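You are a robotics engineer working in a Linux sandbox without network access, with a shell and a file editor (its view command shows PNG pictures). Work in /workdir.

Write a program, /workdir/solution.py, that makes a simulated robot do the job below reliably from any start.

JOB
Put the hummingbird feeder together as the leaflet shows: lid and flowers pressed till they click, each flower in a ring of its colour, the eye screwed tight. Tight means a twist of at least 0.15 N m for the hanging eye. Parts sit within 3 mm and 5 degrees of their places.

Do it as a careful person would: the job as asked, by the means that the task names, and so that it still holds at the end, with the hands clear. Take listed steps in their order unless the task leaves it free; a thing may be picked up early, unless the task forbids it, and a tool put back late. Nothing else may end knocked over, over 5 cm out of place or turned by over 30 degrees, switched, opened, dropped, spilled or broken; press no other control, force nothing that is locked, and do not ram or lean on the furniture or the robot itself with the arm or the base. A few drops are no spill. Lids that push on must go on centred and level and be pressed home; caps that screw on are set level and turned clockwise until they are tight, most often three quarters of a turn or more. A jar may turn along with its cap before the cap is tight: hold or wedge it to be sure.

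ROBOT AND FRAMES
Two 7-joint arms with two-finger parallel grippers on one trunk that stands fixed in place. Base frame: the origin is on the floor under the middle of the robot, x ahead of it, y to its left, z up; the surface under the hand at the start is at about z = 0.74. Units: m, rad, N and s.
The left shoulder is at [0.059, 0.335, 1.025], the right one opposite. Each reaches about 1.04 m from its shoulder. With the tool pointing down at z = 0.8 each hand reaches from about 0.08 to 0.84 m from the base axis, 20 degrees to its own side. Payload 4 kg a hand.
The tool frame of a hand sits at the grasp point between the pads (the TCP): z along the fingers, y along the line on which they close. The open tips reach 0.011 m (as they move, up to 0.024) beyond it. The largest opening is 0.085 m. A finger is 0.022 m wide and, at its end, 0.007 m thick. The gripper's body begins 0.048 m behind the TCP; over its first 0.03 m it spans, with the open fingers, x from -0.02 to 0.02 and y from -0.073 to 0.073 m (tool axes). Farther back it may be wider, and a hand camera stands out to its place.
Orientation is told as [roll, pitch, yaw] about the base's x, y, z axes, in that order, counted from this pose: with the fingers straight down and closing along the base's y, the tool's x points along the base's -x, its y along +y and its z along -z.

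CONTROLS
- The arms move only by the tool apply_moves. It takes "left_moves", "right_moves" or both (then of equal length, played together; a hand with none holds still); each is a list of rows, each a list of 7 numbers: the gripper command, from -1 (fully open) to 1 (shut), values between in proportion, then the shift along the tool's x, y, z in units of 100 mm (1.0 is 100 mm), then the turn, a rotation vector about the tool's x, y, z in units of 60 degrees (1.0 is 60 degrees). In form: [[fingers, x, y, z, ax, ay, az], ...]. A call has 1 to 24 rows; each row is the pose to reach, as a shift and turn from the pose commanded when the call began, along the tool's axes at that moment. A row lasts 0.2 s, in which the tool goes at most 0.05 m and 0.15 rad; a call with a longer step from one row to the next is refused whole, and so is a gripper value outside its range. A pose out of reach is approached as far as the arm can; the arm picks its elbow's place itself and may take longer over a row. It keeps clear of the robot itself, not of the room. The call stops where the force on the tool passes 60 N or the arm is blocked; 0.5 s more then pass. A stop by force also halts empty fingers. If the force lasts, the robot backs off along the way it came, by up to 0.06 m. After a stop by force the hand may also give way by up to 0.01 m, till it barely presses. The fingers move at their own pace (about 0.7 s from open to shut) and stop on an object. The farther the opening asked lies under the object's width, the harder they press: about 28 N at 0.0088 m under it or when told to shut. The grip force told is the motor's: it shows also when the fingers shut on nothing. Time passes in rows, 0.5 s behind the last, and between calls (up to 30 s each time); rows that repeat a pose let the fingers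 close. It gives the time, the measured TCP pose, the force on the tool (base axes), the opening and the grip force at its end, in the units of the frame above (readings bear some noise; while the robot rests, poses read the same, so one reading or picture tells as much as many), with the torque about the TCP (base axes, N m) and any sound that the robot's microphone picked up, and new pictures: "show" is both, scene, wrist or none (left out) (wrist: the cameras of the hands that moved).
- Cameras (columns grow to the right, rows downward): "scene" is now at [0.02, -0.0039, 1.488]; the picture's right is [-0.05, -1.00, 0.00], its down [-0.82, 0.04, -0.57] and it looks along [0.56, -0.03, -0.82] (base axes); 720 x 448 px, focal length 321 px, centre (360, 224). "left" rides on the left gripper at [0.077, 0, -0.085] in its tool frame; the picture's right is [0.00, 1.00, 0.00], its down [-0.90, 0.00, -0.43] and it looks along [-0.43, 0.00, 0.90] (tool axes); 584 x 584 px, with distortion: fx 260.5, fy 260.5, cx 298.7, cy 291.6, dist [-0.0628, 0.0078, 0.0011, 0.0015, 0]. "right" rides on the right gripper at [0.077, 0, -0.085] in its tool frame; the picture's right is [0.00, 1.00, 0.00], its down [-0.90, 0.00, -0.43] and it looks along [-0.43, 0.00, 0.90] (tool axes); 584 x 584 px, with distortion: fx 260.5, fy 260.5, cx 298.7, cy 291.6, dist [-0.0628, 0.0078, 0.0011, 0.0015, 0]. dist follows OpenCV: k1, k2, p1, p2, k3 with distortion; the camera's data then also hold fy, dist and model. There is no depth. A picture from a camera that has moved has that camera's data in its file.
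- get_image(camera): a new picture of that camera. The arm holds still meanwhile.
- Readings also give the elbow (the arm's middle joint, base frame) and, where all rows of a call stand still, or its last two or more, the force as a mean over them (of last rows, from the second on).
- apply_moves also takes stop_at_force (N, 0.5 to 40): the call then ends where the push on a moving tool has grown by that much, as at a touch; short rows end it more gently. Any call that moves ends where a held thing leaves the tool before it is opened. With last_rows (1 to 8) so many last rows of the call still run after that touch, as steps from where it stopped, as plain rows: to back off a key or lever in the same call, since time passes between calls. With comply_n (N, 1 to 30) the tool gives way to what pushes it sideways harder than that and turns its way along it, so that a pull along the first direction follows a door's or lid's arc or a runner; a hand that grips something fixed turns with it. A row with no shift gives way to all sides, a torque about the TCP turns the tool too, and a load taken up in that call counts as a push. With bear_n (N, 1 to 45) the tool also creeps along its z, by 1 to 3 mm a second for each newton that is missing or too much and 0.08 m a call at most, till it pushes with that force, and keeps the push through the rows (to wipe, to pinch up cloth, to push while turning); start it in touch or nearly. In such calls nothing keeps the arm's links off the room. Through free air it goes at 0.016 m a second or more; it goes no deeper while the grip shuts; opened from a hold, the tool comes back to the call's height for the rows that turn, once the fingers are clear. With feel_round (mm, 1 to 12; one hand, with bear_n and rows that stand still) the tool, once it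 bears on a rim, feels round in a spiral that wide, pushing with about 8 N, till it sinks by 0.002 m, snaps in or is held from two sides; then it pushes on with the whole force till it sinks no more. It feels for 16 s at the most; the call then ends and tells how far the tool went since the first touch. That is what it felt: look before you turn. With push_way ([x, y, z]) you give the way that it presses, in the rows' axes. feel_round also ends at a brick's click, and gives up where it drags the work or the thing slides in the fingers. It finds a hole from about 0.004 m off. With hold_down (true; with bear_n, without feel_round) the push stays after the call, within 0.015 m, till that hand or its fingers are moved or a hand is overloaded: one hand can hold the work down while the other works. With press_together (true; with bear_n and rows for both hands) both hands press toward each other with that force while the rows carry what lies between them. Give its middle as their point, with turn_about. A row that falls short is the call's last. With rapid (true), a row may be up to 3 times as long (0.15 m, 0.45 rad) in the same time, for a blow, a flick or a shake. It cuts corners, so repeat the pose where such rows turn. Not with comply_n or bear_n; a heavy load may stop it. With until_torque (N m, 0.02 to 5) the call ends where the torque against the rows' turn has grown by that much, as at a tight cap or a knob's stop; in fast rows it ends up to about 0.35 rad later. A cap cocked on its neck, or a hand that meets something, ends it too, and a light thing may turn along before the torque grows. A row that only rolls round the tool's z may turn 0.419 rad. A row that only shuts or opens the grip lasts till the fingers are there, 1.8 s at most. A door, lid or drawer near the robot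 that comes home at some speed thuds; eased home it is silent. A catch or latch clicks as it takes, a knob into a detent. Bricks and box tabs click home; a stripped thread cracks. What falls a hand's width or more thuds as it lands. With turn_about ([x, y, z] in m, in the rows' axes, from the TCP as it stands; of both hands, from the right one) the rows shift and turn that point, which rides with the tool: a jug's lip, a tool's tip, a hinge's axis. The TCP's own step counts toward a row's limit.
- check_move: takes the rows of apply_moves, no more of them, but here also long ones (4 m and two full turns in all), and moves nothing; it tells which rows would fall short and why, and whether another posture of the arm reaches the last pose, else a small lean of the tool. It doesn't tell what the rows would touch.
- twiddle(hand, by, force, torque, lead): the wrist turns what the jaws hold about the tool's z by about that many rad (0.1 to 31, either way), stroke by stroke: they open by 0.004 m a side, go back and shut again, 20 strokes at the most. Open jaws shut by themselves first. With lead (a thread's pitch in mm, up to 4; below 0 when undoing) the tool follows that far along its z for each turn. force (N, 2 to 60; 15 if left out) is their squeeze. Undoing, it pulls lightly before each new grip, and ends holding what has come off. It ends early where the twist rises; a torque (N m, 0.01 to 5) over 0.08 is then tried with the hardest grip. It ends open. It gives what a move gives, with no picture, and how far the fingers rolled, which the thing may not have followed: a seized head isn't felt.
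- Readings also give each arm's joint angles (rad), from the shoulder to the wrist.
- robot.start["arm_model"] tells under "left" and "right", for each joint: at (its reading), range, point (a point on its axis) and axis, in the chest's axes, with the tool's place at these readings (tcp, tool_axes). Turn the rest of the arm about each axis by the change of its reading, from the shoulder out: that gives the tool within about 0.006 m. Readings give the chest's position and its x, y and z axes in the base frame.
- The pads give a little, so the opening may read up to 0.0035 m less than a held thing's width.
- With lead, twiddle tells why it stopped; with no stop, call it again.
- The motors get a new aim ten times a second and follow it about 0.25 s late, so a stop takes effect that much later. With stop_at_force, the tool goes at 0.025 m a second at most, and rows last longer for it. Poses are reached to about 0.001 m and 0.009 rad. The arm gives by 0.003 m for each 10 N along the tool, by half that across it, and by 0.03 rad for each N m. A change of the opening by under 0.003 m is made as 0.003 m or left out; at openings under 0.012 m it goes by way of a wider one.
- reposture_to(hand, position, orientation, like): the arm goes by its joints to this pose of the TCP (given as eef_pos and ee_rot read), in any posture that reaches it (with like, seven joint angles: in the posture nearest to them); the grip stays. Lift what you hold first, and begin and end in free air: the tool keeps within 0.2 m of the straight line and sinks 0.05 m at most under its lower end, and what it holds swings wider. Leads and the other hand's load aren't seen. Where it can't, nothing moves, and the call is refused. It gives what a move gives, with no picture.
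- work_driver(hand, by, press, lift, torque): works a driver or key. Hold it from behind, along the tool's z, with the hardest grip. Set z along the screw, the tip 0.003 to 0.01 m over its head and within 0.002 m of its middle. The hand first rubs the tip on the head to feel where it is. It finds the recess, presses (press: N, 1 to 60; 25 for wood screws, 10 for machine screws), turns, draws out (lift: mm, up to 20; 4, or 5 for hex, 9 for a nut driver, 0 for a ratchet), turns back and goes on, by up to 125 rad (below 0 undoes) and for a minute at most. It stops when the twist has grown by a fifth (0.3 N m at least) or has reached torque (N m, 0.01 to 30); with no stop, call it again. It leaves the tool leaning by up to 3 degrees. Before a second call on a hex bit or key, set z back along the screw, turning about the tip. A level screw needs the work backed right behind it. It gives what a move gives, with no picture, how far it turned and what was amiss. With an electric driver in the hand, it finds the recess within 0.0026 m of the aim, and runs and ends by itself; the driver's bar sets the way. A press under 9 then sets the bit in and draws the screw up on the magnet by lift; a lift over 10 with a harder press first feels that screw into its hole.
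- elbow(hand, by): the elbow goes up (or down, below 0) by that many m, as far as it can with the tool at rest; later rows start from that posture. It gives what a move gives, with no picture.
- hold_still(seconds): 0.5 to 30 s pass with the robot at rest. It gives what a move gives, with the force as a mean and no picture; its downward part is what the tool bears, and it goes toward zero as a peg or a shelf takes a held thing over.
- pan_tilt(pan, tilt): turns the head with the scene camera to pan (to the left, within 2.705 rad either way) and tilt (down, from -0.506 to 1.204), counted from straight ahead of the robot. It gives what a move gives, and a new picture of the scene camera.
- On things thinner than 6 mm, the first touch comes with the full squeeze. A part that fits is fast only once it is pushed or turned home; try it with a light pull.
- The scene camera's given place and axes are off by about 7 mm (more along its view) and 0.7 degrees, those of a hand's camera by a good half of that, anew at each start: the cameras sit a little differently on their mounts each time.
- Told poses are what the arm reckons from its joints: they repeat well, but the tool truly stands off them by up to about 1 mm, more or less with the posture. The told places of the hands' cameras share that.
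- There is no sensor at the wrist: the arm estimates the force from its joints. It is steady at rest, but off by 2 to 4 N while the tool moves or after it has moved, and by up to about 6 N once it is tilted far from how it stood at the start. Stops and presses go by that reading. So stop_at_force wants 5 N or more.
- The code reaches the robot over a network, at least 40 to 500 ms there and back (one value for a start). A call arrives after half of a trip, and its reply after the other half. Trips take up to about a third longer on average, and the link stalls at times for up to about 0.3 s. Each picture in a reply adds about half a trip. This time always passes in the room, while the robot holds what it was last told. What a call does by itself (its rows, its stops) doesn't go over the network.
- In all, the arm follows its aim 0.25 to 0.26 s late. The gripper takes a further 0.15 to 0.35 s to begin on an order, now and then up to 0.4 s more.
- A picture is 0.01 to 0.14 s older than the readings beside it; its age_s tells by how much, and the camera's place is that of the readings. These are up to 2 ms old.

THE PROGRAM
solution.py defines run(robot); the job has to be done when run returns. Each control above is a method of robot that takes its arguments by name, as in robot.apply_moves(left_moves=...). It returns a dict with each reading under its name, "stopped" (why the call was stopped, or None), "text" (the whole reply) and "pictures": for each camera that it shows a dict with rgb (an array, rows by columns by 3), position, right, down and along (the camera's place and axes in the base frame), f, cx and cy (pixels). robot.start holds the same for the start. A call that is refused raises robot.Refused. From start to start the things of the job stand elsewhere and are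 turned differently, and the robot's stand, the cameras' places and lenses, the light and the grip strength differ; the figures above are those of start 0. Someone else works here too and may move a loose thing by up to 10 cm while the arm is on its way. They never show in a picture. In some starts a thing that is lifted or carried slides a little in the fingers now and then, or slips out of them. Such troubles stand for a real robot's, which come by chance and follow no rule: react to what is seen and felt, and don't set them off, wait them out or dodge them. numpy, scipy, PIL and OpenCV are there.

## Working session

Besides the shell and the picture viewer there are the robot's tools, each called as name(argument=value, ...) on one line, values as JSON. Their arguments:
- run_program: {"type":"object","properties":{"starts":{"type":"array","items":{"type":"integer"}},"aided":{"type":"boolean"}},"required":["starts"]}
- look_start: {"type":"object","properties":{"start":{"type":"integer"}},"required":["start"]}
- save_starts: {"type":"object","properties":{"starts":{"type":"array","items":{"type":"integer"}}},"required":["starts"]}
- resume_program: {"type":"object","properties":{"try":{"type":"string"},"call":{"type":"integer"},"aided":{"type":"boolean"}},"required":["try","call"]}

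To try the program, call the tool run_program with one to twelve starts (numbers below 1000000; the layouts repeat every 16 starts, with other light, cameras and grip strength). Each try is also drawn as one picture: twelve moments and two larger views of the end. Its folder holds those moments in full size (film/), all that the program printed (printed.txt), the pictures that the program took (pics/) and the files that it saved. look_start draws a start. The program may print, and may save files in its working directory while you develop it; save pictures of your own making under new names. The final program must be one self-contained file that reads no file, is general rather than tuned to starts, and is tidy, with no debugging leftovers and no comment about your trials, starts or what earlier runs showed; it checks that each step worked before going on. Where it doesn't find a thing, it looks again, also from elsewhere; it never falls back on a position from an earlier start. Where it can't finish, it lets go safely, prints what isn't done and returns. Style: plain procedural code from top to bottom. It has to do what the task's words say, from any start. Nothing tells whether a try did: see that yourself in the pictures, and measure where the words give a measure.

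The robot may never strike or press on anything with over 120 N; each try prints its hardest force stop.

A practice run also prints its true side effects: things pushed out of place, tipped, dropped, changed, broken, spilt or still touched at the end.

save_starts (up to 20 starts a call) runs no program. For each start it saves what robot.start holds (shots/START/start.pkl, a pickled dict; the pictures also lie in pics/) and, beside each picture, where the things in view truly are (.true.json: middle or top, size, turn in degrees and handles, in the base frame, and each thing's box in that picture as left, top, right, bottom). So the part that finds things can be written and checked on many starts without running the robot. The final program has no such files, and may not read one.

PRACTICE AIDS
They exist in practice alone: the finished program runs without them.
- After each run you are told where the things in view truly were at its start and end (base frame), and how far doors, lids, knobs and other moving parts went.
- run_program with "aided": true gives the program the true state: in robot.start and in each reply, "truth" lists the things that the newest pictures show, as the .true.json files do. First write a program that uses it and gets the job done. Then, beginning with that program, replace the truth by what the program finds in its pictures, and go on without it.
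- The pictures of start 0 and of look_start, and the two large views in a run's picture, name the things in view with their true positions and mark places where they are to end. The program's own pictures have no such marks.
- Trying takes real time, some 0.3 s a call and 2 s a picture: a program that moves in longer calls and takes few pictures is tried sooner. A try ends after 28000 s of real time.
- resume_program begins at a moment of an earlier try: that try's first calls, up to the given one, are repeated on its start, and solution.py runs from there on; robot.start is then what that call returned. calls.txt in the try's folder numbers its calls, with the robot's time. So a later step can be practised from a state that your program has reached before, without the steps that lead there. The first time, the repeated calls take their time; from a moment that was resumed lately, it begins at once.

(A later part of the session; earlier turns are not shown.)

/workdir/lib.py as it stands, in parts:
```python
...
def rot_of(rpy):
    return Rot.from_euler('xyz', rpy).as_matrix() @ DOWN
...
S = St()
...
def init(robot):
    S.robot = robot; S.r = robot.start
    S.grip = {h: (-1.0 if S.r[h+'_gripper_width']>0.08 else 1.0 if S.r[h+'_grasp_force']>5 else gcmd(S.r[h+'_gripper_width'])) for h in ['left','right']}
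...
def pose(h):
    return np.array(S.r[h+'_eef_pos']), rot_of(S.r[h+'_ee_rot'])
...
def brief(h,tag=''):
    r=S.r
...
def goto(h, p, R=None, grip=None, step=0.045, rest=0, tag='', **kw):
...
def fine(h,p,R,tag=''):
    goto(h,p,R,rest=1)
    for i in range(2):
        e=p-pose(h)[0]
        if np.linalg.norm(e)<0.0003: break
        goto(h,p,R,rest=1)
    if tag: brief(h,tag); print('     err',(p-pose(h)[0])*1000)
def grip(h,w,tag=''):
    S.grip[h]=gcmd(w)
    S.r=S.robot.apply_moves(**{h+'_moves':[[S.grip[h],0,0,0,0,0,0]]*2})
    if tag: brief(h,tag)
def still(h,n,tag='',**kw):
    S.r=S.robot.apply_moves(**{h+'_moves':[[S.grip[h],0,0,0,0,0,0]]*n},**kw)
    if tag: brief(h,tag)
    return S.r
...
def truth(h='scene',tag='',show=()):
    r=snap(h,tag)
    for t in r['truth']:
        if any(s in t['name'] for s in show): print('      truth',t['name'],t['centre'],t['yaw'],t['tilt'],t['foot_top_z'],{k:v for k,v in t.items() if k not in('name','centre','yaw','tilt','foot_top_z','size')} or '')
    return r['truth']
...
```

```bash
cd /workdir && ls && cat lib.py && cat cam.py && cat sheet.py && cat solution.py && ls runs
```

```text
cam.py
lib.py
pics
runs
sheet.py
shots
solution.py
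start0
import numpy as np, cv2, pickle
from scipy.spatial.transform import Rotation as Rot
np.set_printoptions(precision=4,suppress=True,linewidth=160)
DOWN = np.diag([-1.0, 1.0, -1.0])
Z=np.array([0,0,1.])
def rot_of(rpy):
    return Rot.from_euler('xyz', rpy).as_matrix() @ DOWN
class St: pass
S = St()
LOG=[]
def init(robot):
    S.robot = robot; S.r = robot.start
    S.grip = {h: (-1.0 if S.r[h+'_gripper_width']>0.08 else 1.0 if S.r[h+'_grasp_force']>5 else gcmd(S.r[h+'_gripper_width'])) for h in ['left','right']}
def gcmd(w): return float(np.clip(1-2*w/0.085,-1,1))
def pose(h):
    return np.array(S.r[h+'_eef_pos']), rot_of(S.r[h+'_ee_rot'])
def tip(w): return 0.011+np.sqrt(0.05715**2-(w/2-0.0049)**2)-0.0435
def brief(h,tag=''):
    r=S.r
    extra={k:v for k,v in r.items() if k not in S.robot.start and 'joints allow' not in k and 'mean force' not in k and k!='pictures' and not k.startswith('stopped')}
    print(f"{r['clock']:6.1f} {tag:10s} {h[0]} p",r[h+'_eef_pos'],'rot',r[h+'_ee_rot'],'F',r[h+'_ft_force'],'T',r[h+'_ft_torque'],'w',r[h+'_gripper_width'],r[h+'_grasp_force'],(r['stopped'] or '')[:60],extra or '')
def goto(h, p, R=None, grip=None, step=0.045, rest=0, tag='', **kw):
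    p0, R0 = pose(h)
    if R is None: R = R0
    if grip is not None: S.grip[h] = grip
    d = R0.T @ (np.array(p) - p0); rv = Rot.from_matrix(R0.T @ R).as_rotvec()
    n = max(1, int(np.ceil(max(np.linalg.norm(d)/step, np.linalg.norm(rv)/0.14))))
    m = min(n+rest, 24)
    rows = [[S.grip[h], *(d*min(i+1,n)/n*10), *(rv*min(i+1,n)/n/np.radians(60))] for i in range(m)]
    S.r = S.robot.apply_moves(**{h+'_moves': [[float(x) for x in r] for r in rows]}, **kw)
    if tag or S.r['stopped']: brief(h,tag)
    if not S.r['stopped'] and n > 24: return goto(h, p, R, grip, step, rest, tag, **kw)
    return S.r
def fine(h,p,R,tag=''):
    goto(h,p,R,rest=1)
    for i in range(2):
        e=p-pose(h)[0]
        if np.linalg.norm(e)<0.0003: break
        goto(h,p,R,rest=1)
    if tag: brief(h,tag); print('     err',(p-pose(h)[0])*1000)
def grip(h,w,tag=''):
    S.grip[h]=gcmd(w)
    S.r=S.robot.apply_moves(**{h+'_moves':[[S.grip[h],0,0,0,0,0,0]]*2})
    if tag: brief(h,tag)
def still(h,n,tag='',**kw):
    S.r=S.robot.apply_moves(**{h+'_moves':[[S.grip[h],0,0,0,0,0,0]]*n},**kw)
    if tag: brief(h,tag)
    return S.r
def snap(h,tag):
    r=S.robot.get_image(camera=h)
    LOG.append(dict(tag=tag,h=h,pic=r['pictures'][h],pose=pose(h) if h!='scene' else None,w=S.r.get(h+'_gripper_width'),truth=r.get('truth')))
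    pickle.dump(LOG,open('log.pkl','wb'))
    return r
def truth(h='scene',tag='',show=()):
    r=snap(h,tag)
    for t in r['truth']:
        if any(s in t['name'] for s in show): print('      truth',t['name'],t['centre'],t['yaw'],t['tilt'],t['foot_top_z'],{k:v for k,v in t.items() if k not in('name','centre','yaw','tilt','foot_top_z','size')} or '')
    return r['truth']
def one(T,name): return [t for t in T if t['name']==name][0]
import numpy as np, cv2, pickle
from scipy.spatial.transform import Rotation as Rot
from scipy.optimize import least_squares
from scipy.ndimage import map_coordinates
def cam(pic, fix=np.zeros(6)):
    C=np.column_stack([pic['right'],pic['down'],pic['along']]); u,_,vt=np.linalg.svd(C); C=u@vt
    return dict(p=np.array(pic['position'])+C@fix[:3], C=C@Rot.from_rotvec(fix[3:6]).as_matrix(), f=np.array([pic['f'],pic.get('fy',pic['f'])]), c=np.array([pic['cx'],pic['cy']]), k=np.array(pic.get('dist',np.zeros(5))), rgb=pic['rgb'])
def project(c,P):
    q=(np.asarray(P)-c['p'])@c['C']; x=q[...,0]/q[...,2]; y=q[...,1]/q[...,2]
    k1,k2,p1,p2,k3=c['k']; r=x*x+y*y; g=1+r*(k1+r*(k2+r*k3))
    return np.stack([x*g+2*p1*x*y+p2*(r+2*x*x), y*g+p1*(r+2*y*y)+2*p2*x*y],-1)*c['f']+c['c']
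def rays(c,uv):
    uv=np.asarray(uv,float); K=np.array([[c['f'][0],0,c['c'][0]],[0,c['f'][1],c['c'][1]],[0,0,1]])
    n=cv2.undistortPointsIter(uv.reshape(-1,1,2),K,c['k'],None,None,(cv2.TERM_CRITERIA_COUNT,20,0)).reshape(-1,2)
    d=np.column_stack([n,np.ones(len(n))])@c['C'].T
    return d.reshape(uv.shape[:-1]+(3,))
def onplane(c,uv,z):
    d=rays(c,uv); return c['p']+d*((z-c['p'][2])/d[...,2])[...,None]
def topview(c,ctr,half,res):
    n=int(round(half/res)); g=np.arange(-n,n+1)*res
    P=np.stack(np.broadcast_arrays(ctr[0]-g[:,None],ctr[1]-g[None,:],ctr[2]),-1)
    uv=project(c,P).astype(np.float32)
    return cv2.remap(c['rgb'],uv[...,0],uv[...,1],cv2.INTER_CUBIC),P
def circle(ctr,r,n=48):
    a=np.arange(n)*2*np.pi/n
    return np.asarray(ctr)+r*np.column_stack([np.cos(a),np.sin(a),0*a])
import sys,pickle,cv2,numpy as np
L=pickle.load(open(sys.argv[1]+'/log.pkl','rb'))
idx=eval(sys.argv[2]) if len(sys.argv)>2 else range(len(L))
ims=[]
for i in idx:
    e=L[i]; im=e['pic']['rgb'][...,::-1]
    if e['h']=='scene': im=cv2.resize(im[40:332,214:506],(584,584),interpolation=cv2.INTER_CUBIC)
    else: im=im[::-1,::-1].copy()
    cv2.putText(im,f"{i} {e['tag']}",(5,575),0,0.7,(255,255,0),2); ims.append(im)
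n=3 if len(ims)>4 else 2
while len(ims)%n: ims.append(ims[0]*0)
o=np.vstack([np.hstack(ims[i:i+n]) for i in range(0,len(ims),n)])
if n==3: o=cv2.resize(o,None,fx=0.8,fy=0.8,interpolation=cv2.INTER_AREA)
cv2.imwrite('pics/a.png',o)
exec(open('/workdir/lib.py').read())
def turn(h,ang,step=0.3,drop=0.0,tag='turn',**kw):
    n=int(np.ceil(abs(ang)/step))
    S.r=S.robot.apply_moves(**{h+'_moves':[[S.grip[h],0,0,float(drop*10*(i+1)/n),0,0,float(ang*(i+1)/n/np.radians(60))] for i in range(n)]},**kw)
    brief(h,tag)
def run(robot):
    init(robot)
    h='left'
    turn(h,-np.pi); turn(h,-np.pi/2)
    R=pose(h)[1]; R=rot_of([0,0,-np.pi/2])
    fine(h,np.array([0.435,-0.0215,0.9137]),R,'over')
    truth(h,'over',['eye','dish'])
    goto(h,pose(h)[0]-0.015*Z,R,step=0.0015,stop_at_force=5,tag='down')
    truth(h,'down',['eye','dish'])
    for rep in range(4):
        for k in range(3):
            turn(h,np.pi/3,bear_n=5,until_torque=0.25)
            truth(h,'turn',['eye','dish'])
            if S.r['stopped']: break
        if S.r['stopped']: break
        grip(h,0.045,'open')
        truth(h,'open',['eye','dish'])
        turn(h,-np.pi,0.4)
        grip(h,0,'shut')
    print(S.r['text'])
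002_start1
003_start0
004_start0
005_start11
005_start7
005_start8
006_start11
007_start11
008_start11
009_start11
010_start11
011_start11
012_start11
013_start11
014_start11
```

View /workdir/start0/pics/000_scene.png

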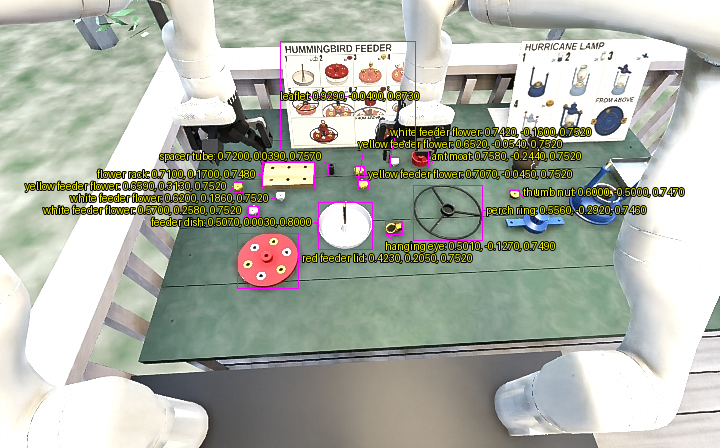

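```bash
cd /workdir && tail -30 runs/014_start11/calls.txt && tail -50 runs/014_start11/printed.txt | cut -c1-260
```

```text
161 252.1 s apply_moves
162 252.3 s get_image
163 254.7 s apply_moves
164 254.9 s get_image
165 257.3 s apply_moves
166 257.5 s get_image
167 259.8 s apply_moves
168 260.0 s get_image
169 263.5 s apply_moves
170 265.4 s apply_moves
171 267.7 s apply_moves
172 267.9 s get_image
173 270.4 s apply_moves
174 270.6 s get_image
175 273.0 s apply_moves
176 273.2 s get_image
177 275.5 s apply_moves
178 275.7 s get_image
179 279.4 s apply_moves
180 281.3 s apply_moves
181 284.4 s apply_moves
182 284.5 s get_image
183 287.0 s apply_moves
184 287.2 s get_image
185 289.6 s apply_moves
186 289.8 s get_image
187 292.1 s apply_moves
188 292.3 s get_image
189 295.9 s apply_moves
190 297.9 s apply_moves
      truth feeder dish [0.435, -0.022, 0.8] -69.0 0 [0.74, 0.86] 
      truth hanging eye [0.435, -0.022, 0.879] 30.0 0 [0.855, 0.902] 
 270.4 turn       l p [0.4359, -0.0228, 0.8966] rot [-0.002, 0.007, 2.613] F [0.7, -0.6, 4.8] T [-0.16, -0.1, 0.06] w 0.0061 40.9  
      truth feeder dish [0.435, -0.022, 0.8] -69.0 0 [0.74, 0.86] 
      truth hanging eye [0.435, -0.022, 0.878] -30.0 0 [0.855, 0.902] 
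 273.0 turn       l p [0.435, -0.0229, 0.8964] rot [-0.005, 0.005, 1.573] F [-2.2, 1.1, 5.6] T [-0.29, 0.01, 0.05] w 0.0061 40.9  
      truth feeder dish [0.435, -0.022, 0.8] -69.0 0 [0.74, 0.86] 
      truth hanging eye [0.435, -0.022, 0.878] -90.0 0 [0.855, 0.902] 
 275.5 open       l p [0.435, -0.0228, 0.8965] rot [-0.003, 0.007, 1.569] F [-0.9, 0.8, -0.6] T [-0.13, -0.13, 0.09] w 0.0447 0.0  
      truth feeder dish [0.435, -0.022, 0.8] -69.0 0 [0.74, 0.86] 
      truth hanging eye [0.435, -0.022, 0.878] -90.0 0 [0.855, 0.902] 
 279.4 turn       l p [0.4353, -0.0216, 0.893] rot [0.003, 0.005, -1.571] F [0.8, -0.5, -1.0] T [0.04, 0.19, 0.1] w 0.0447 0.0  
 281.3 shut       l p [0.4354, -0.0219, 0.8958] rot [0.005, 0.004, -1.571] F [-2.3, 0.5, 5.1] T [-0.11, -0.17, -0.08] w 0.0061 41.2  
 284.4 turn       l p [0.4359, -0.0222, 0.8957] rot [0.001, 0.004, -2.614] F [-0.5, 0.0, 4.8] T [-0.01, -0.04, 0.05] w 0.0061 41.3  
      truth feeder dish [0.436, -0.022, 0.8] -69.0 0 [0.74, 0.86] 
      truth hanging eye [0.435, -0.022, 0.878] -150.0 0 [0.854, 0.902] 
 287.0 turn       l p [0.4356, -0.0226, 0.8957] rot [-0.004, 0.005, 2.618] F [0.1, -0.2, 4.3] T [-0.19, 0.03, 0.06] w 0.0061 41.3  
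      truth feeder dish [0.435, -0.022, 0.8] -69.0 0 [0.74, 0.86] 
      truth hanging eye [0.435, -0.022, 0.878] 150.0 0 [0.854, 0.901] 
 289.6 turn       l p [0.4353, -0.0228, 0.8955] rot [-0.003, 0.003, 1.569] F [-1.4, 0.0, 4.7] T [-0.16, 0.13, 0.04] w 0.0061 41.4  
      truth feeder dish [0.436, -0.022, 0.8] -69.0 0 [0.74, 0.86] 
      truth hanging eye [0.436, -0.022, 0.878] 90.0 0 [0.854, 0.901] 
 292.1 open       l p [0.4353, -0.0228, 0.8955] rot [-0.003, 0.003, 1.569] F [-0.2, -0.2, -0.3] T [0.03, 0.02, 0.02] w 0.0447 0.0  
      truth feeder dish [0.436, -0.022, 0.8] -69.0 0 [0.74, 0.86] 
      truth hanging eye [0.436, -0.022, 0.878] 90.0 0 [0.854, 0.901] 
 295.9 turn       l p [0.4348, -0.0218, 0.8921] rot [0.005, 0.002, -1.565] F [-0.3, -1.2, -0.4] T [0.3, -0.09, -0.07] w 0.0447 0.1  
 297.9 shut       l p [0.4353, -0.0223, 0.8954] rot [0.006, -0.002, -1.569] F [-2.3, -0.5, 5.0] T [0.06, -0.13, -0.18] w 0.0061 41.4  
clock: 297.9
left_eef_pos: [0.4353, -0.0223, 0.8954]
left_ee_rot: [0.006, -0.002, -1.569]
left_ft_force: [-2.3, -0.5, 5.0]
left_mean force: [-1.46, -0.88, 2.8]
left_ft_torque: [0.06, -0.13, -0.18]
left_gripper_width: 0.0061
left_grasp_force: 41.4
left_joint angles: [1.435, 1.044, 1.468, 1.525, -1.042, 1.501, -1.527]
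left_elbow: [0.1212, -0.0322, 1.231]
right_eef_pos: [0.4515, -0.3007, 0.9998]
right_ee_rot: [-0.003, -0.002, 2.289]
right_ft_force: [1.5, 0.5, -1.6]
right_mean force: [1.52, 0.45, -1.63]
right_ft_torque: [0.0, 0.49, 0.08]
right_gripper_width: 0.0447
right_grasp_force: 0.0
right_joint angles: [-0.089, 0.257, -0.202, 1.721, 0.052, 1.168, -0.979]
right_elbow: [0.1648, -0.345, 1.4319]
left joints allow a turn about the tool's z of: [6.109, -1.571]
chest position: [-0.0001, -0.0002, 1.0248]
chest axes: [[1.0, 0.0, 0.0001], [0.0, 1.0, 0.0], [-0.0001, 0.0, 1.0]]
head pan, tilt: [-0.148, 0.958]
```

```bash
cd /workdir && cat > solution.py <<'EOF'
exec(open('/workdir/lib.py').read())
def turn(h,ang,step=0.3,drop=0.0,tag='turn',**kw):
    n=int(np.ceil(abs(ang)/step))
    S.r=S.robot.apply_moves(**{h+'_moves':[[S.grip[h],0,0,float(drop*10*(i+1)/n),0,0,float(ang*(i+1)/n/np.radians(60))] for i in range(n)]},**kw)
    brief(h,tag)
def run(robot):
    init(robot)
    h='left'
    grip(h,0.045,'open')
    R=rot_of([0,0,-np.pi/2])
    z=0.9015
    for rep in range(9):
        fine(h,np.array([0.4353,-0.0220,z]),R,'over')
        grip(h,0,'shut')
        for k in range(2):
            turn(h,np.pi,0.2,drop=0.0005,until_torque=0.2)
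            T=truth(h,'turn',['eye','dish','moat'])
            if S.r['stopped']: break
        if S.r['stopped']: break
        z-=0.001
        grip(h,0.045,'open')
        turn(h,-2*np.pi,0.4)
    print(S.r['text'])
    grip(h,0.045,'open')
    goto(h,pose(h)[0]+0.08*Z,tag='up')
    T=truth(h,'turn',['eye','dish','moat'])
EOF
```

```text
(no output)
```

resume_program(try="014_start11", call=190, aided=true)

```text
start 11: the program ran to its end; ended at 317 s after 12 calls; force stops 0; side effects: none; picture: runs/015_start11/film.png
truly, at the start (base frame, m): feeder dish middle [0.438, -0.022, 0.8], turned -72.0 degrees; perch ring middle [0.489, -0.25, 0.746], turned 99.0 degrees; spacer tube middle [0.613, -0.049, 0.757], turned 5.0 degrees; ant moat middle [0.747, -0.043, 0.752], turned 101.0 degrees; red feeder lid middle [0.506, 0.19, 0.752], turned 179.0 degrees; yellow feeder flower middle [0.678, 0.372, 0.752], turned 70.0 degrees; white feeder flower middle [0.575, 0.346, 0.752], turned -176.0 degrees; yellow feeder flower middle [0.617, 0.0, 0.752], turned -55.0 degrees; white feeder flower middle [0.802, 0.231, 0.752], turned -22.0 degrees; yellow feeder flower middle [0.688, 0.058, 0.752], turned 65.0 degrees; white feeder flower middle [0.677, -0.001, 0.752], turned 152.0 degrees; hanging eye middle [0.763, -0.218, 0.749], turned 105.0 degrees; flower rack middle [0.71, 0.17, 0.748], turned -90.0 degrees; thumb nut middle [0.6, -0.5, 0.747], turned -90.0 degrees; lamp crown middle [0.5, -0.525, 0.776], turned -90.0 degrees
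truly, at the end (base frame, m): feeder dish middle [0.435, -0.022, 0.8], turned -69.0 degrees; perch ring middle [0.434, -0.021, 0.782], turned 92.0 degrees; spacer tube middle [0.436, -0.021, 0.808], turned 7.0 degrees; ant moat middle [0.435, -0.021, 0.837], turned 100.0 degrees; red feeder lid middle [0.435, -0.022, 0.778], turned -178.0 degrees; yellow feeder flower middle [0.678, 0.372, 0.752], turned 70.0 degrees; white feeder flower middle [0.575, 0.346, 0.752], turned -176.0 degrees; yellow feeder flower middle [0.617, 0.0, 0.752], turned -55.0 degrees; white feeder flower middle [0.802, 0.231, 0.752], turned -22.0 degrees; yellow feeder flower middle [0.688, 0.058, 0.752], turned 65.0 degrees; white feeder flower middle [0.677, -0.001, 0.752], turned 152.0 degrees; hanging eye middle [0.435, -0.022, 0.877], turned -164.0 degrees; lamp crown middle [0.5, -0.525, 0.776], turned -90.0 degrees; thumb nut middle [0.6, -0.5, 0.747], turned -90.0 degrees; thumb nut middle [0.6, -0.57, 0.747], turned -90.0 degrees; flower rack middle [0.71, 0.17, 0.748], turned -90.0 degrees
] F [-1.5, -0.8, -0.5] T [0.06, -0.2, -0.15] w 0.0447 0.0  
 303.4 over       l p [0.4351, -0.0223, 0.9019] rot [0.004, -0.002, -1.569] F [-0.4, 0.2, -2.4] T [0.03, -0.13, 0.01] w 0.0447 0.0  
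     err [ 0.2  0.3 -0.4]
 305.3 shut       l p [0.4352, -0.0223, 0.9018] rot [0.004, -0.002, -1.569] F [0.0, 0.1, -2.3] T [-0.02, -0.11, -0.02] w 0.0055 40.8  
 310.0 turn       l p [0.4352, -0.0224, 0.9013] rot [-0.002, 0.0, 1.576] F [-0.9, 0.6, 0.5] T [-0.1, -0.13, -0.04] w 0.0055 40.5  
      truth feeder dish [0.435, -0.022, 0.8] -69.0 0 [0.74, 0.86] 
      truth ant moat [0.435, -0.021, 0.837] 100.0 0 [0.825, 0.849] 
      truth hanging eye [0.435, -0.022, 0.877] -90.0 0 [0.853, 0.901] 
 313.3 turn       l p [0.4351, -0.0224, 0.9011] rot [-0.002, -0.002, 0.274] F [-0.4, -0.5, 0.3] T [0.01, -0.13, -0.02] w 0.0055 40.9 stopped in row 8 (left hand): the torque grew by the amount  
      truth feeder dish [0.435, -0.022, 0.8] -69.0 0 [0.74, 0.86] 
      truth ant moat [0.435, -0.021, 0.837] 100.0 0 [0.825, 0.849] 
      truth hanging eye [0.435, -0.022, 0.877] -164.0 0 [0.853, 0.9] 
clock: 313.3
left_eef_pos: [0.4351, -0.0224, 0.9011]
left_ee_rot: [-0.002, -0.002, 0.274]
left_ft_force: [-0.4, -0.5, 0.3]
left_ft_torque: [0.01, -0.13, -0.02]
left_gripper_width: 0.0055
left_grasp_force: 40.9
left_joint angles: [1.042, 0.642, 0.483, 1.497, -0.321, 1.079, 2.379]
left_elbow: [0.1941, 0.1141, 1.3601]
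right_eef_pos: [0.4517, -0.3005, 1.0002]
right_ee_rot: [-0.004, -0.002, 2.288]
right_ft_force: [1.4, 0.3, -1.9]
right_ft_torque: [0.03, 0.47, 0.06]
right_gripper_width: 0.0447
right_grasp_force: 0.0
right_joint angles: [-0.089, 0.257, -0.202, 1.721, 0.052, 1.168, -0.979]
right_elbow: [0.165, -0.3451, 1.4321]
left joints allow a turn about the tool's z of: [1.745, -6.109]
chest position: [-0.0, -0.0002, 1.0248]
chest axes: [[1.0, 0.0, 0.0], [0.0, 1.0, 0.0], [0.0, 0.0, 1.0]]
head pan, tilt: [-0.148, 0.958]
stopped in row 8 (left hand): the torque grew by the amount asked; the commanded pose is now the measured one
 315.3 open       l p [0.4351, -0.0224, 0.9011] rot [-0.002, -0.002, 0.274] F [-0.7, -0.6, 0.4] T [-0.01, -0.15, 0.01] w 0.0447 0.0  
 316.4 up         l p [0.4355, -0.0219, 0.9815] rot [-0.005, -0.002, 0.274] F [-0.9, 0.2, -1.6] T [0.01, -0.16, -0.1] w 0.0447 0.1  
      truth feeder dish [0.435, -0.022, 0.8] -69.0 0 [0.74, 0.86] 
      truth ant moat [0.435, -0.021, 0.837] 100.0 0 [0.825, 0.849] 
      truth hanging eye [0.435, -0.022, 0.877] -164.0 0 [0.853, 0.9]
```

```bash
cd /workdir && tail -14 runs/015_start11/calls.txt; ls runs/015_start11; cat > solution.py <<'EOF'
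exec(open('/workdir/lib.py').read())
def turn(h,ang,step=0.3,drop=0.0,tag='turn',rest=0,**kw):
    n=int(np.ceil(abs(ang)/step))
    S.r=S.robot.apply_moves(**{h+'_moves':[[S.grip[h],0,0,float(drop*10*min(i+1,n)/n),0,0,float(ang*min(i+1,n)/n/np.radians(60))] for i in range(n+rest)]},**kw)
    brief(h,tag)
def run(robot):
    init(robot)
    h='left'
    for k in range(16):
        turn(h,0.2,0.1,drop=0.00003)
        if k%2: T=truth(h,'turn',['eye','dish'])
    print(S.r['text'])
EOF
```

```text
189 295.9 s apply_moves
190 297.9 s apply_moves
191 300.0 s apply_moves
192 301.1 s apply_moves
193 302.2 s apply_moves
194 303.4 s apply_moves
195 305.3 s apply_moves
196 310.0 s apply_moves
197 310.2 s get_image
198 313.3 s apply_moves
199 313.5 s get_image
200 315.3 s apply_moves
201 316.4 s apply_moves
202 316.6 s get_image
calls.txt
film
film.png
log.pkl
pics
printed.txt
solution.py
```

resume_program(try="015_start11", call=197, aided=true)

```text
start 11: the program ran to its end; ended at 331 s after 24 calls; force stops 0; side effects: hum eye is still touched; picture: runs/016_start11/film.png
truly, at the start (base frame, m): feeder dish middle [0.438, -0.022, 0.8], turned -72.0 degrees; perch ring middle [0.489, -0.25, 0.746], turned 99.0 degrees; spacer tube middle [0.613, -0.049, 0.757], turned 5.0 degrees; ant moat middle [0.747, -0.043, 0.752], turned 101.0 degrees; red feeder lid middle [0.506, 0.19, 0.752], turned 179.0 degrees; yellow feeder flower middle [0.678, 0.372, 0.752], turned 70.0 degrees; white feeder flower middle [0.575, 0.346, 0.752], turned -176.0 degrees; yellow feeder flower middle [0.617, 0.0, 0.752], turned -55.0 degrees; white feeder flower middle [0.802, 0.231, 0.752], turned -22.0 degrees; yellow feeder flower middle [0.688, 0.058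, 0.752], turned 65.0 degrees; white feeder flower middle [0.677, -0.001, 0.752], turned 152.0 degrees; hanging eye middle [0.763, -0.218, 0.749], turned 105.0 degrees; flower rack middle [0.71, 0.17, 0.748], turned -90.0 degrees; thumb nut middle [0.6, -0.5, 0.747], turned -90.0 degrees; lamp crown middle [0.5, -0.525, 0.776], turned -90.0 degrees
truly, at the end (base frame, m): feeder dish middle [0.435, -0.022, 0.8], turned -96.0 degrees; perch ring middle [0.435, -0.021, 0.783], turned 64.0 degrees; spacer tube middle [0.436, -0.021, 0.808], turned -20.0 degrees; ant moat middle [0.435, -0.021, 0.837], turned 73.0 degrees; red feeder lid middle [0.435, -0.022, 0.778], turned 155.0 degrees; yellow feeder flower middle [0.678, 0.372, 0.752], turned 70.0 degrees; white feeder flower middle [0.575, 0.346, 0.752], turned -176.0 degrees; yellow feeder flower middle [0.617, 0.0, 0.752], turned -55.0 degrees; white feeder flower middle [0.802, 0.231, 0.752], turned -22.0 degrees; yellow feeder flower middle [0.688, 0.058, 0.752], turned 65.0 degrees; white feeder flower middle [0.677, -0.001, 0.752], turned 152.0 degrees; hanging eye middle [0.435, -0.022, 0.877], turned 87.0 degrees; lamp crown middle [0.5, -0.525, 0.776], turned -90.0 degrees; thumb nut middle [0.6, -0.5, 0.747], turned -90.0 degrees; flower rack middle [0.71, 0.17, 0.748], turned -90.0 degrees; thumb nut middle [0.6, -0.57, 0.747], turned -90.0 degrees
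uth hanging eye [0.435, -0.022, 0.877] 179.0 0 [0.853, 0.9] 
 321.7 turn       l p [0.4352, -0.0222, 0.9008] rot [-0.002, -0.002, -0.229] F [-0.7, 0.4, -2.0] T [0.04, -0.14, -0.01] w 0.0055 41.2  
 322.8 turn       l p [0.4352, -0.0222, 0.9008] rot [-0.002, -0.002, -0.424] F [-0.6, 1.0, -0.8] T [-0.07, -0.14, -0.03] w 0.0055 40.7  
      truth feeder dish [0.435, -0.022, 0.8] -69.0 0 [0.74, 0.86] 
      truth hanging eye [0.435, -0.022, 0.877] 156.0 0 [0.853, 0.9] 
 324.2 turn       l p [0.4352, -0.0222, 0.9007] rot [0.0, -0.002, -0.63] F [-0.4, 1.0, -0.8] T [0.04, -0.01, 0.09] w 0.0055 40.2  
 325.4 turn       l p [0.4352, -0.0219, 0.9007] rot [0.002, -0.002, -0.825] F [-0.9, 0.9, -0.8] T [0.01, -0.26, 0.05] w 0.0055 40.8  
      truth feeder dish [0.435, -0.021, 0.8] -69.0 0 [0.74, 0.86] 
      truth hanging eye [0.435, -0.022, 0.877] 133.0 0 [0.853, 0.9] 
 326.8 turn       l p [0.4354, -0.0218, 0.9008] rot [0.002, 0.0, -1.03] F [-1.0, -0.2, -1.0] T [0.0, -0.24, 0.08] w 0.0055 40.8  
 327.9 turn       l p [0.4353, -0.0218, 0.9009] rot [0.0, -0.001, -1.224] F [-2.5, 1.8, -0.5] T [-0.13, -0.2, 0.06] w 0.0055 41.0  
      truth feeder dish [0.435, -0.021, 0.8] -75.0 0 [0.74, 0.86] 
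      truth hanging eye [0.435, -0.021, 0.877] 110.0 0 [0.853, 0.9] 
 329.3 turn       l p [0.4353, -0.0217, 0.9007] rot [0.002, 0.0, -1.426] F [-1.0, 2.1, -1.3] T [-0.17, -0.12, 0.01] w 0.0055 40.4  
 330.8 turn       l p [0.4352, -0.0219, 0.9007] rot [0.004, -0.002, -1.625] F [-0.1, 0.6, 0.2] T [-0.03, -0.23, 0.08] w 0.0055 40.8  
      truth feeder dish [0.435, -0.022, 0.8] -96.0 0 [0.74, 0.86] 
      truth hanging eye [0.435, -0.022, 0.877] 87.0 0 [0.853, 0.9] 
clock: 330.8
left_eef_pos: [0.4352, -0.0219, 0.9007]
left_ee_rot: [0.004, -0.002, -1.625]
left_ft_force: [-0.1, 0.6, 0.2]
left_ft_torque: [-0.03, -0.23, 0.08]
left_gripper_width: 0.0055
left_grasp_force: 40.8
left_joint angles: [0.222, 1.503, -2.049, 1.464, 1.553, 2.051, 3.061]
left_elbow: [0.4719, 0.2521, 1.059]
right_eef_pos: [0.4516, -0.3008, 0.9999]
right_ee_rot: [-0.003, -0.002, 2.288]
right_ft_force: [2.0, 1.9, -1.7]
right_ft_torque: [-0.2, 0.55, 0.04]
right_gripper_width: 0.0447
right_grasp_force: 0.1
right_joint angles: [-0.089, 0.257, -0.202, 1.721, 0.052, 1.168, -0.979]
right_elbow: [0.165, -0.3451, 1.4321]
left joints allow a turn about the tool's z of: [0.0, -6.283]
chest position: [-0.0, -0.0002, 1.0248]
chest axes: [[1.0, 0.0, 0.0], [0.0, 1.0, 0.0001], [0.0, -0.0001, 1.0]]
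head pan, tilt: [-0.148, 0.958]
```

```bash
cd /workdir && cut -c1-220 runs/016_start11/printed.txt | head -50
```

```text
 311.4 turn       l p [0.4352, -0.0222, 0.9011] rot [-0.002, 0.0, 1.375] F [-0.8, -0.4, -0.9] T [0.15, -0.22, -0.02] w 0.0055 40.6  
 312.6 turn       l p [0.4352, -0.0222, 0.901] rot [-0.002, 0.0, 1.171] F [-1.5, -0.7, -0.4] T [0.05, -0.37, 0.05] w 0.0055 40.7  
      truth feeder dish [0.435, -0.022, 0.8] -69.0 0 [0.74, 0.86] 
      truth hanging eye [0.435, -0.022, 0.877] -113.0 0 [0.853, 0.901] 
 314.0 turn       l p [0.4352, -0.0222, 0.901] rot [-0.002, 0.0, 0.974] F [-0.2, 1.5, -0.6] T [-0.2, -0.14, 0.0] w 0.0055 40.8  
 315.1 turn       l p [0.4353, -0.0222, 0.901] rot [-0.002, 0.0, 0.777] F [-2.1, 0.8, 0.3] T [-0.07, -0.41, 0.2] w 0.0055 40.8  
      truth feeder dish [0.435, -0.022, 0.8] -69.0 0 [0.74, 0.86] 
      truth hanging eye [0.435, -0.022, 0.877] -135.0 0 [0.853, 0.9] 
 316.6 turn       l p [0.4352, -0.0222, 0.9009] rot [-0.002, 0.0, 0.574] F [-0.3, 0.2, -0.7] T [0.0, -0.05, 0.04] w 0.0055 40.6  
 317.7 turn       l p [0.4352, -0.0222, 0.9009] rot [-0.002, -0.002, 0.372] F [-0.6, 0.1, -0.9] T [-0.04, -0.02, 0.07] w 0.0055 40.5  
      truth feeder dish [0.435, -0.022, 0.8] -69.0 0 [0.74, 0.86] 
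      truth hanging eye [0.435, -0.022, 0.877] -159.0 0 [0.853, 0.9] 
 319.2 turn       l p [0.4352, -0.0222, 0.9009] rot [-0.002, 0.0, 0.171] F [-2.0, 0.4, -1.4] T [0.05, -0.26, 0.04] w 0.0055 40.9  
 320.3 turn       l p [0.4352, -0.0222, 0.9008] rot [-0.002, -0.001, -0.024] F [-0.7, 0.4, -0.1] T [-0.15, -0.13, 0.11] w 0.0055 40.5  
      truth feeder dish [0.435, -0.022, 0.8] -69.0 0 [0.74, 0.86] 
      truth hanging eye [0.435, -0.022, 0.877] 179.0 0 [0.853, 0.9] 
 321.7 turn       l p [0.4352, -0.0222, 0.9008] rot [-0.002, -0.002, -0.229] F [-0.7, 0.4, -2.0] T [0.04, -0.14, -0.01] w 0.0055 41.2  
 322.8 turn       l p [0.4352, -0.0222, 0.9008] rot [-0.002, -0.002, -0.424] F [-0.6, 1.0, -0.8] T [-0.07, -0.14, -0.03] w 0.0055 40.7  
      truth feeder dish [0.435, -0.022, 0.8] -69.0 0 [0.74, 0.86] 
      truth hanging eye [0.435, -0.022, 0.877] 156.0 0 [0.853, 0.9] 
 324.2 turn       l p [0.4352, -0.0222, 0.9007] rot [0.0, -0.002, -0.63] F [-0.4, 1.0, -0.8] T [0.04, -0.01, 0.09] w 0.0055 40.2  
 325.4 turn       l p [0.4352, -0.0219, 0.9007] rot [0.002, -0.002, -0.825] F [-0.9, 0.9, -0.8] T [0.01, -0.26, 0.05] w 0.0055 40.8  
      truth feeder dish [0.435, -0.021, 0.8] -69.0 0 [0.74, 0.86] 
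      truth hanging eye [0.435, -0.022, 0.877] 133.0 0 [0.853, 0.9] 
 326.8 turn       l p [0.4354, -0.0218, 0.9008] rot [0.002, 0.0, -1.03] F [-1.0, -0.2, -1.0] T [0.0, -0.24, 0.08] w 0.0055 40.8  
 327.9 turn       l p [0.4353, -0.0218, 0.9009] rot [0.0, -0.001, -1.224] F [-2.5, 1.8, -0.5] T [-0.13, -0.2, 0.06] w 0.0055 41.0  
      truth feeder dish [0.435, -0.021, 0.8] -75.0 0 [0.74, 0.86] 
      truth hanging eye [0.435, -0.021, 0.877] 110.0 0 [0.853, 0.9] 
 329.3 turn       l p [0.4353, -0.0217, 0.9007] rot [0.002, 0.0, -1.426] F [-1.0, 2.1, -1.3] T [-0.17, -0.12, 0.01] w 0.0055 40.4  
 330.8 turn       l p [0.4352, -0.0219, 0.9007] rot [0.004, -0.002, -1.625] F [-0.1, 0.6, 0.2] T [-0.03, -0.23, 0.08] w 0.0055 40.8  
      truth feeder dish [0.435, -0.022, 0.8] -96.0 0 [0.74, 0.86] 
      truth hanging eye [0.435, -0.022, 0.877] 87.0 0 [0.853, 0.9] 
clock: 330.8
left_eef_pos: [0.4352, -0.0219, 0.9007]
left_ee_rot: [0.004, -0.002, -1.625]
left_ft_force: [-0.1, 0.6, 0.2]
left_ft_torque: [-0.03, -0.23, 0.08]
left_gripper_width: 0.0055
left_grasp_force: 40.8
left_joint angles: [0.222, 1.503, -2.049, 1.464, 1.553, 2.051, 3.061]
left_elbow: [0.4719, 0.2521, 1.059]
right_eef_pos: [0.4516, -0.3008, 0.9999]
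right_ee_rot: [-0.003, -0.002, 2.288]
right_ft_force: [2.0, 1.9, -1.7]
right_ft_torque: [-0.2, 0.55, 0.04]
right_gripper_width: 0.0447
right_grasp_force: 0.1
right_joint angles: [-0.089, 0.257, -0.202, 1.721, 0.052, 1.168, -0.979]
right_elbow: [0.165, -0.3451, 1.4321]
left joints allow a turn about the tool's z of: [0.0, -6.283]
```

```bash
cd /workdir && cat > solution.py <<'EOF'
exec(open('/workdir/lib.py').read())
def turn(h,ang,step=0.3,drop=0.0,tag='turn',rest=0,**kw):
    n=int(np.ceil(abs(ang)/step))
    S.r=S.robot.apply_moves(**{h+'_moves':[[S.grip[h],0,0,float(drop*10*min(i+1,n)/n),0,0,float(ang*min(i+1,n)/n/np.radians(60))] for i in range(n+rest)]},**kw)
    brief(h,tag)
def tq(h,n=6):
    a=[]
    for i in range(n):
        r=S.robot.hold_still(seconds=0.5); a.append([r[h+'_ft_torque'][2],r[h+'_ft_force'][2]])
    a=np.array(a); print('       Tz',a[:,0],'mean %.3f'%a[:,0].mean(),'Fz %.1f'%a[:,1].mean(),r.get('heard'))
def run(robot):
    init(robot)
    h='left'
    turn(h,2.2,0.2,drop=0.0003)
    grip(h,0.045,'open')
    turn(h,-np.pi,0.4)
    grip(h,0,'shut')
    tq(h)
    still(h,6,'bear',bear_n=25)
    tq(h)
    for k in range(20):
        turn(h,0.1,0.05,bear_n=25)
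        tq(h,4)
        T=truth(h,'turn',['eye','dish'])
    print(S.r['text'])
EOF
```

```text
(no output)
```

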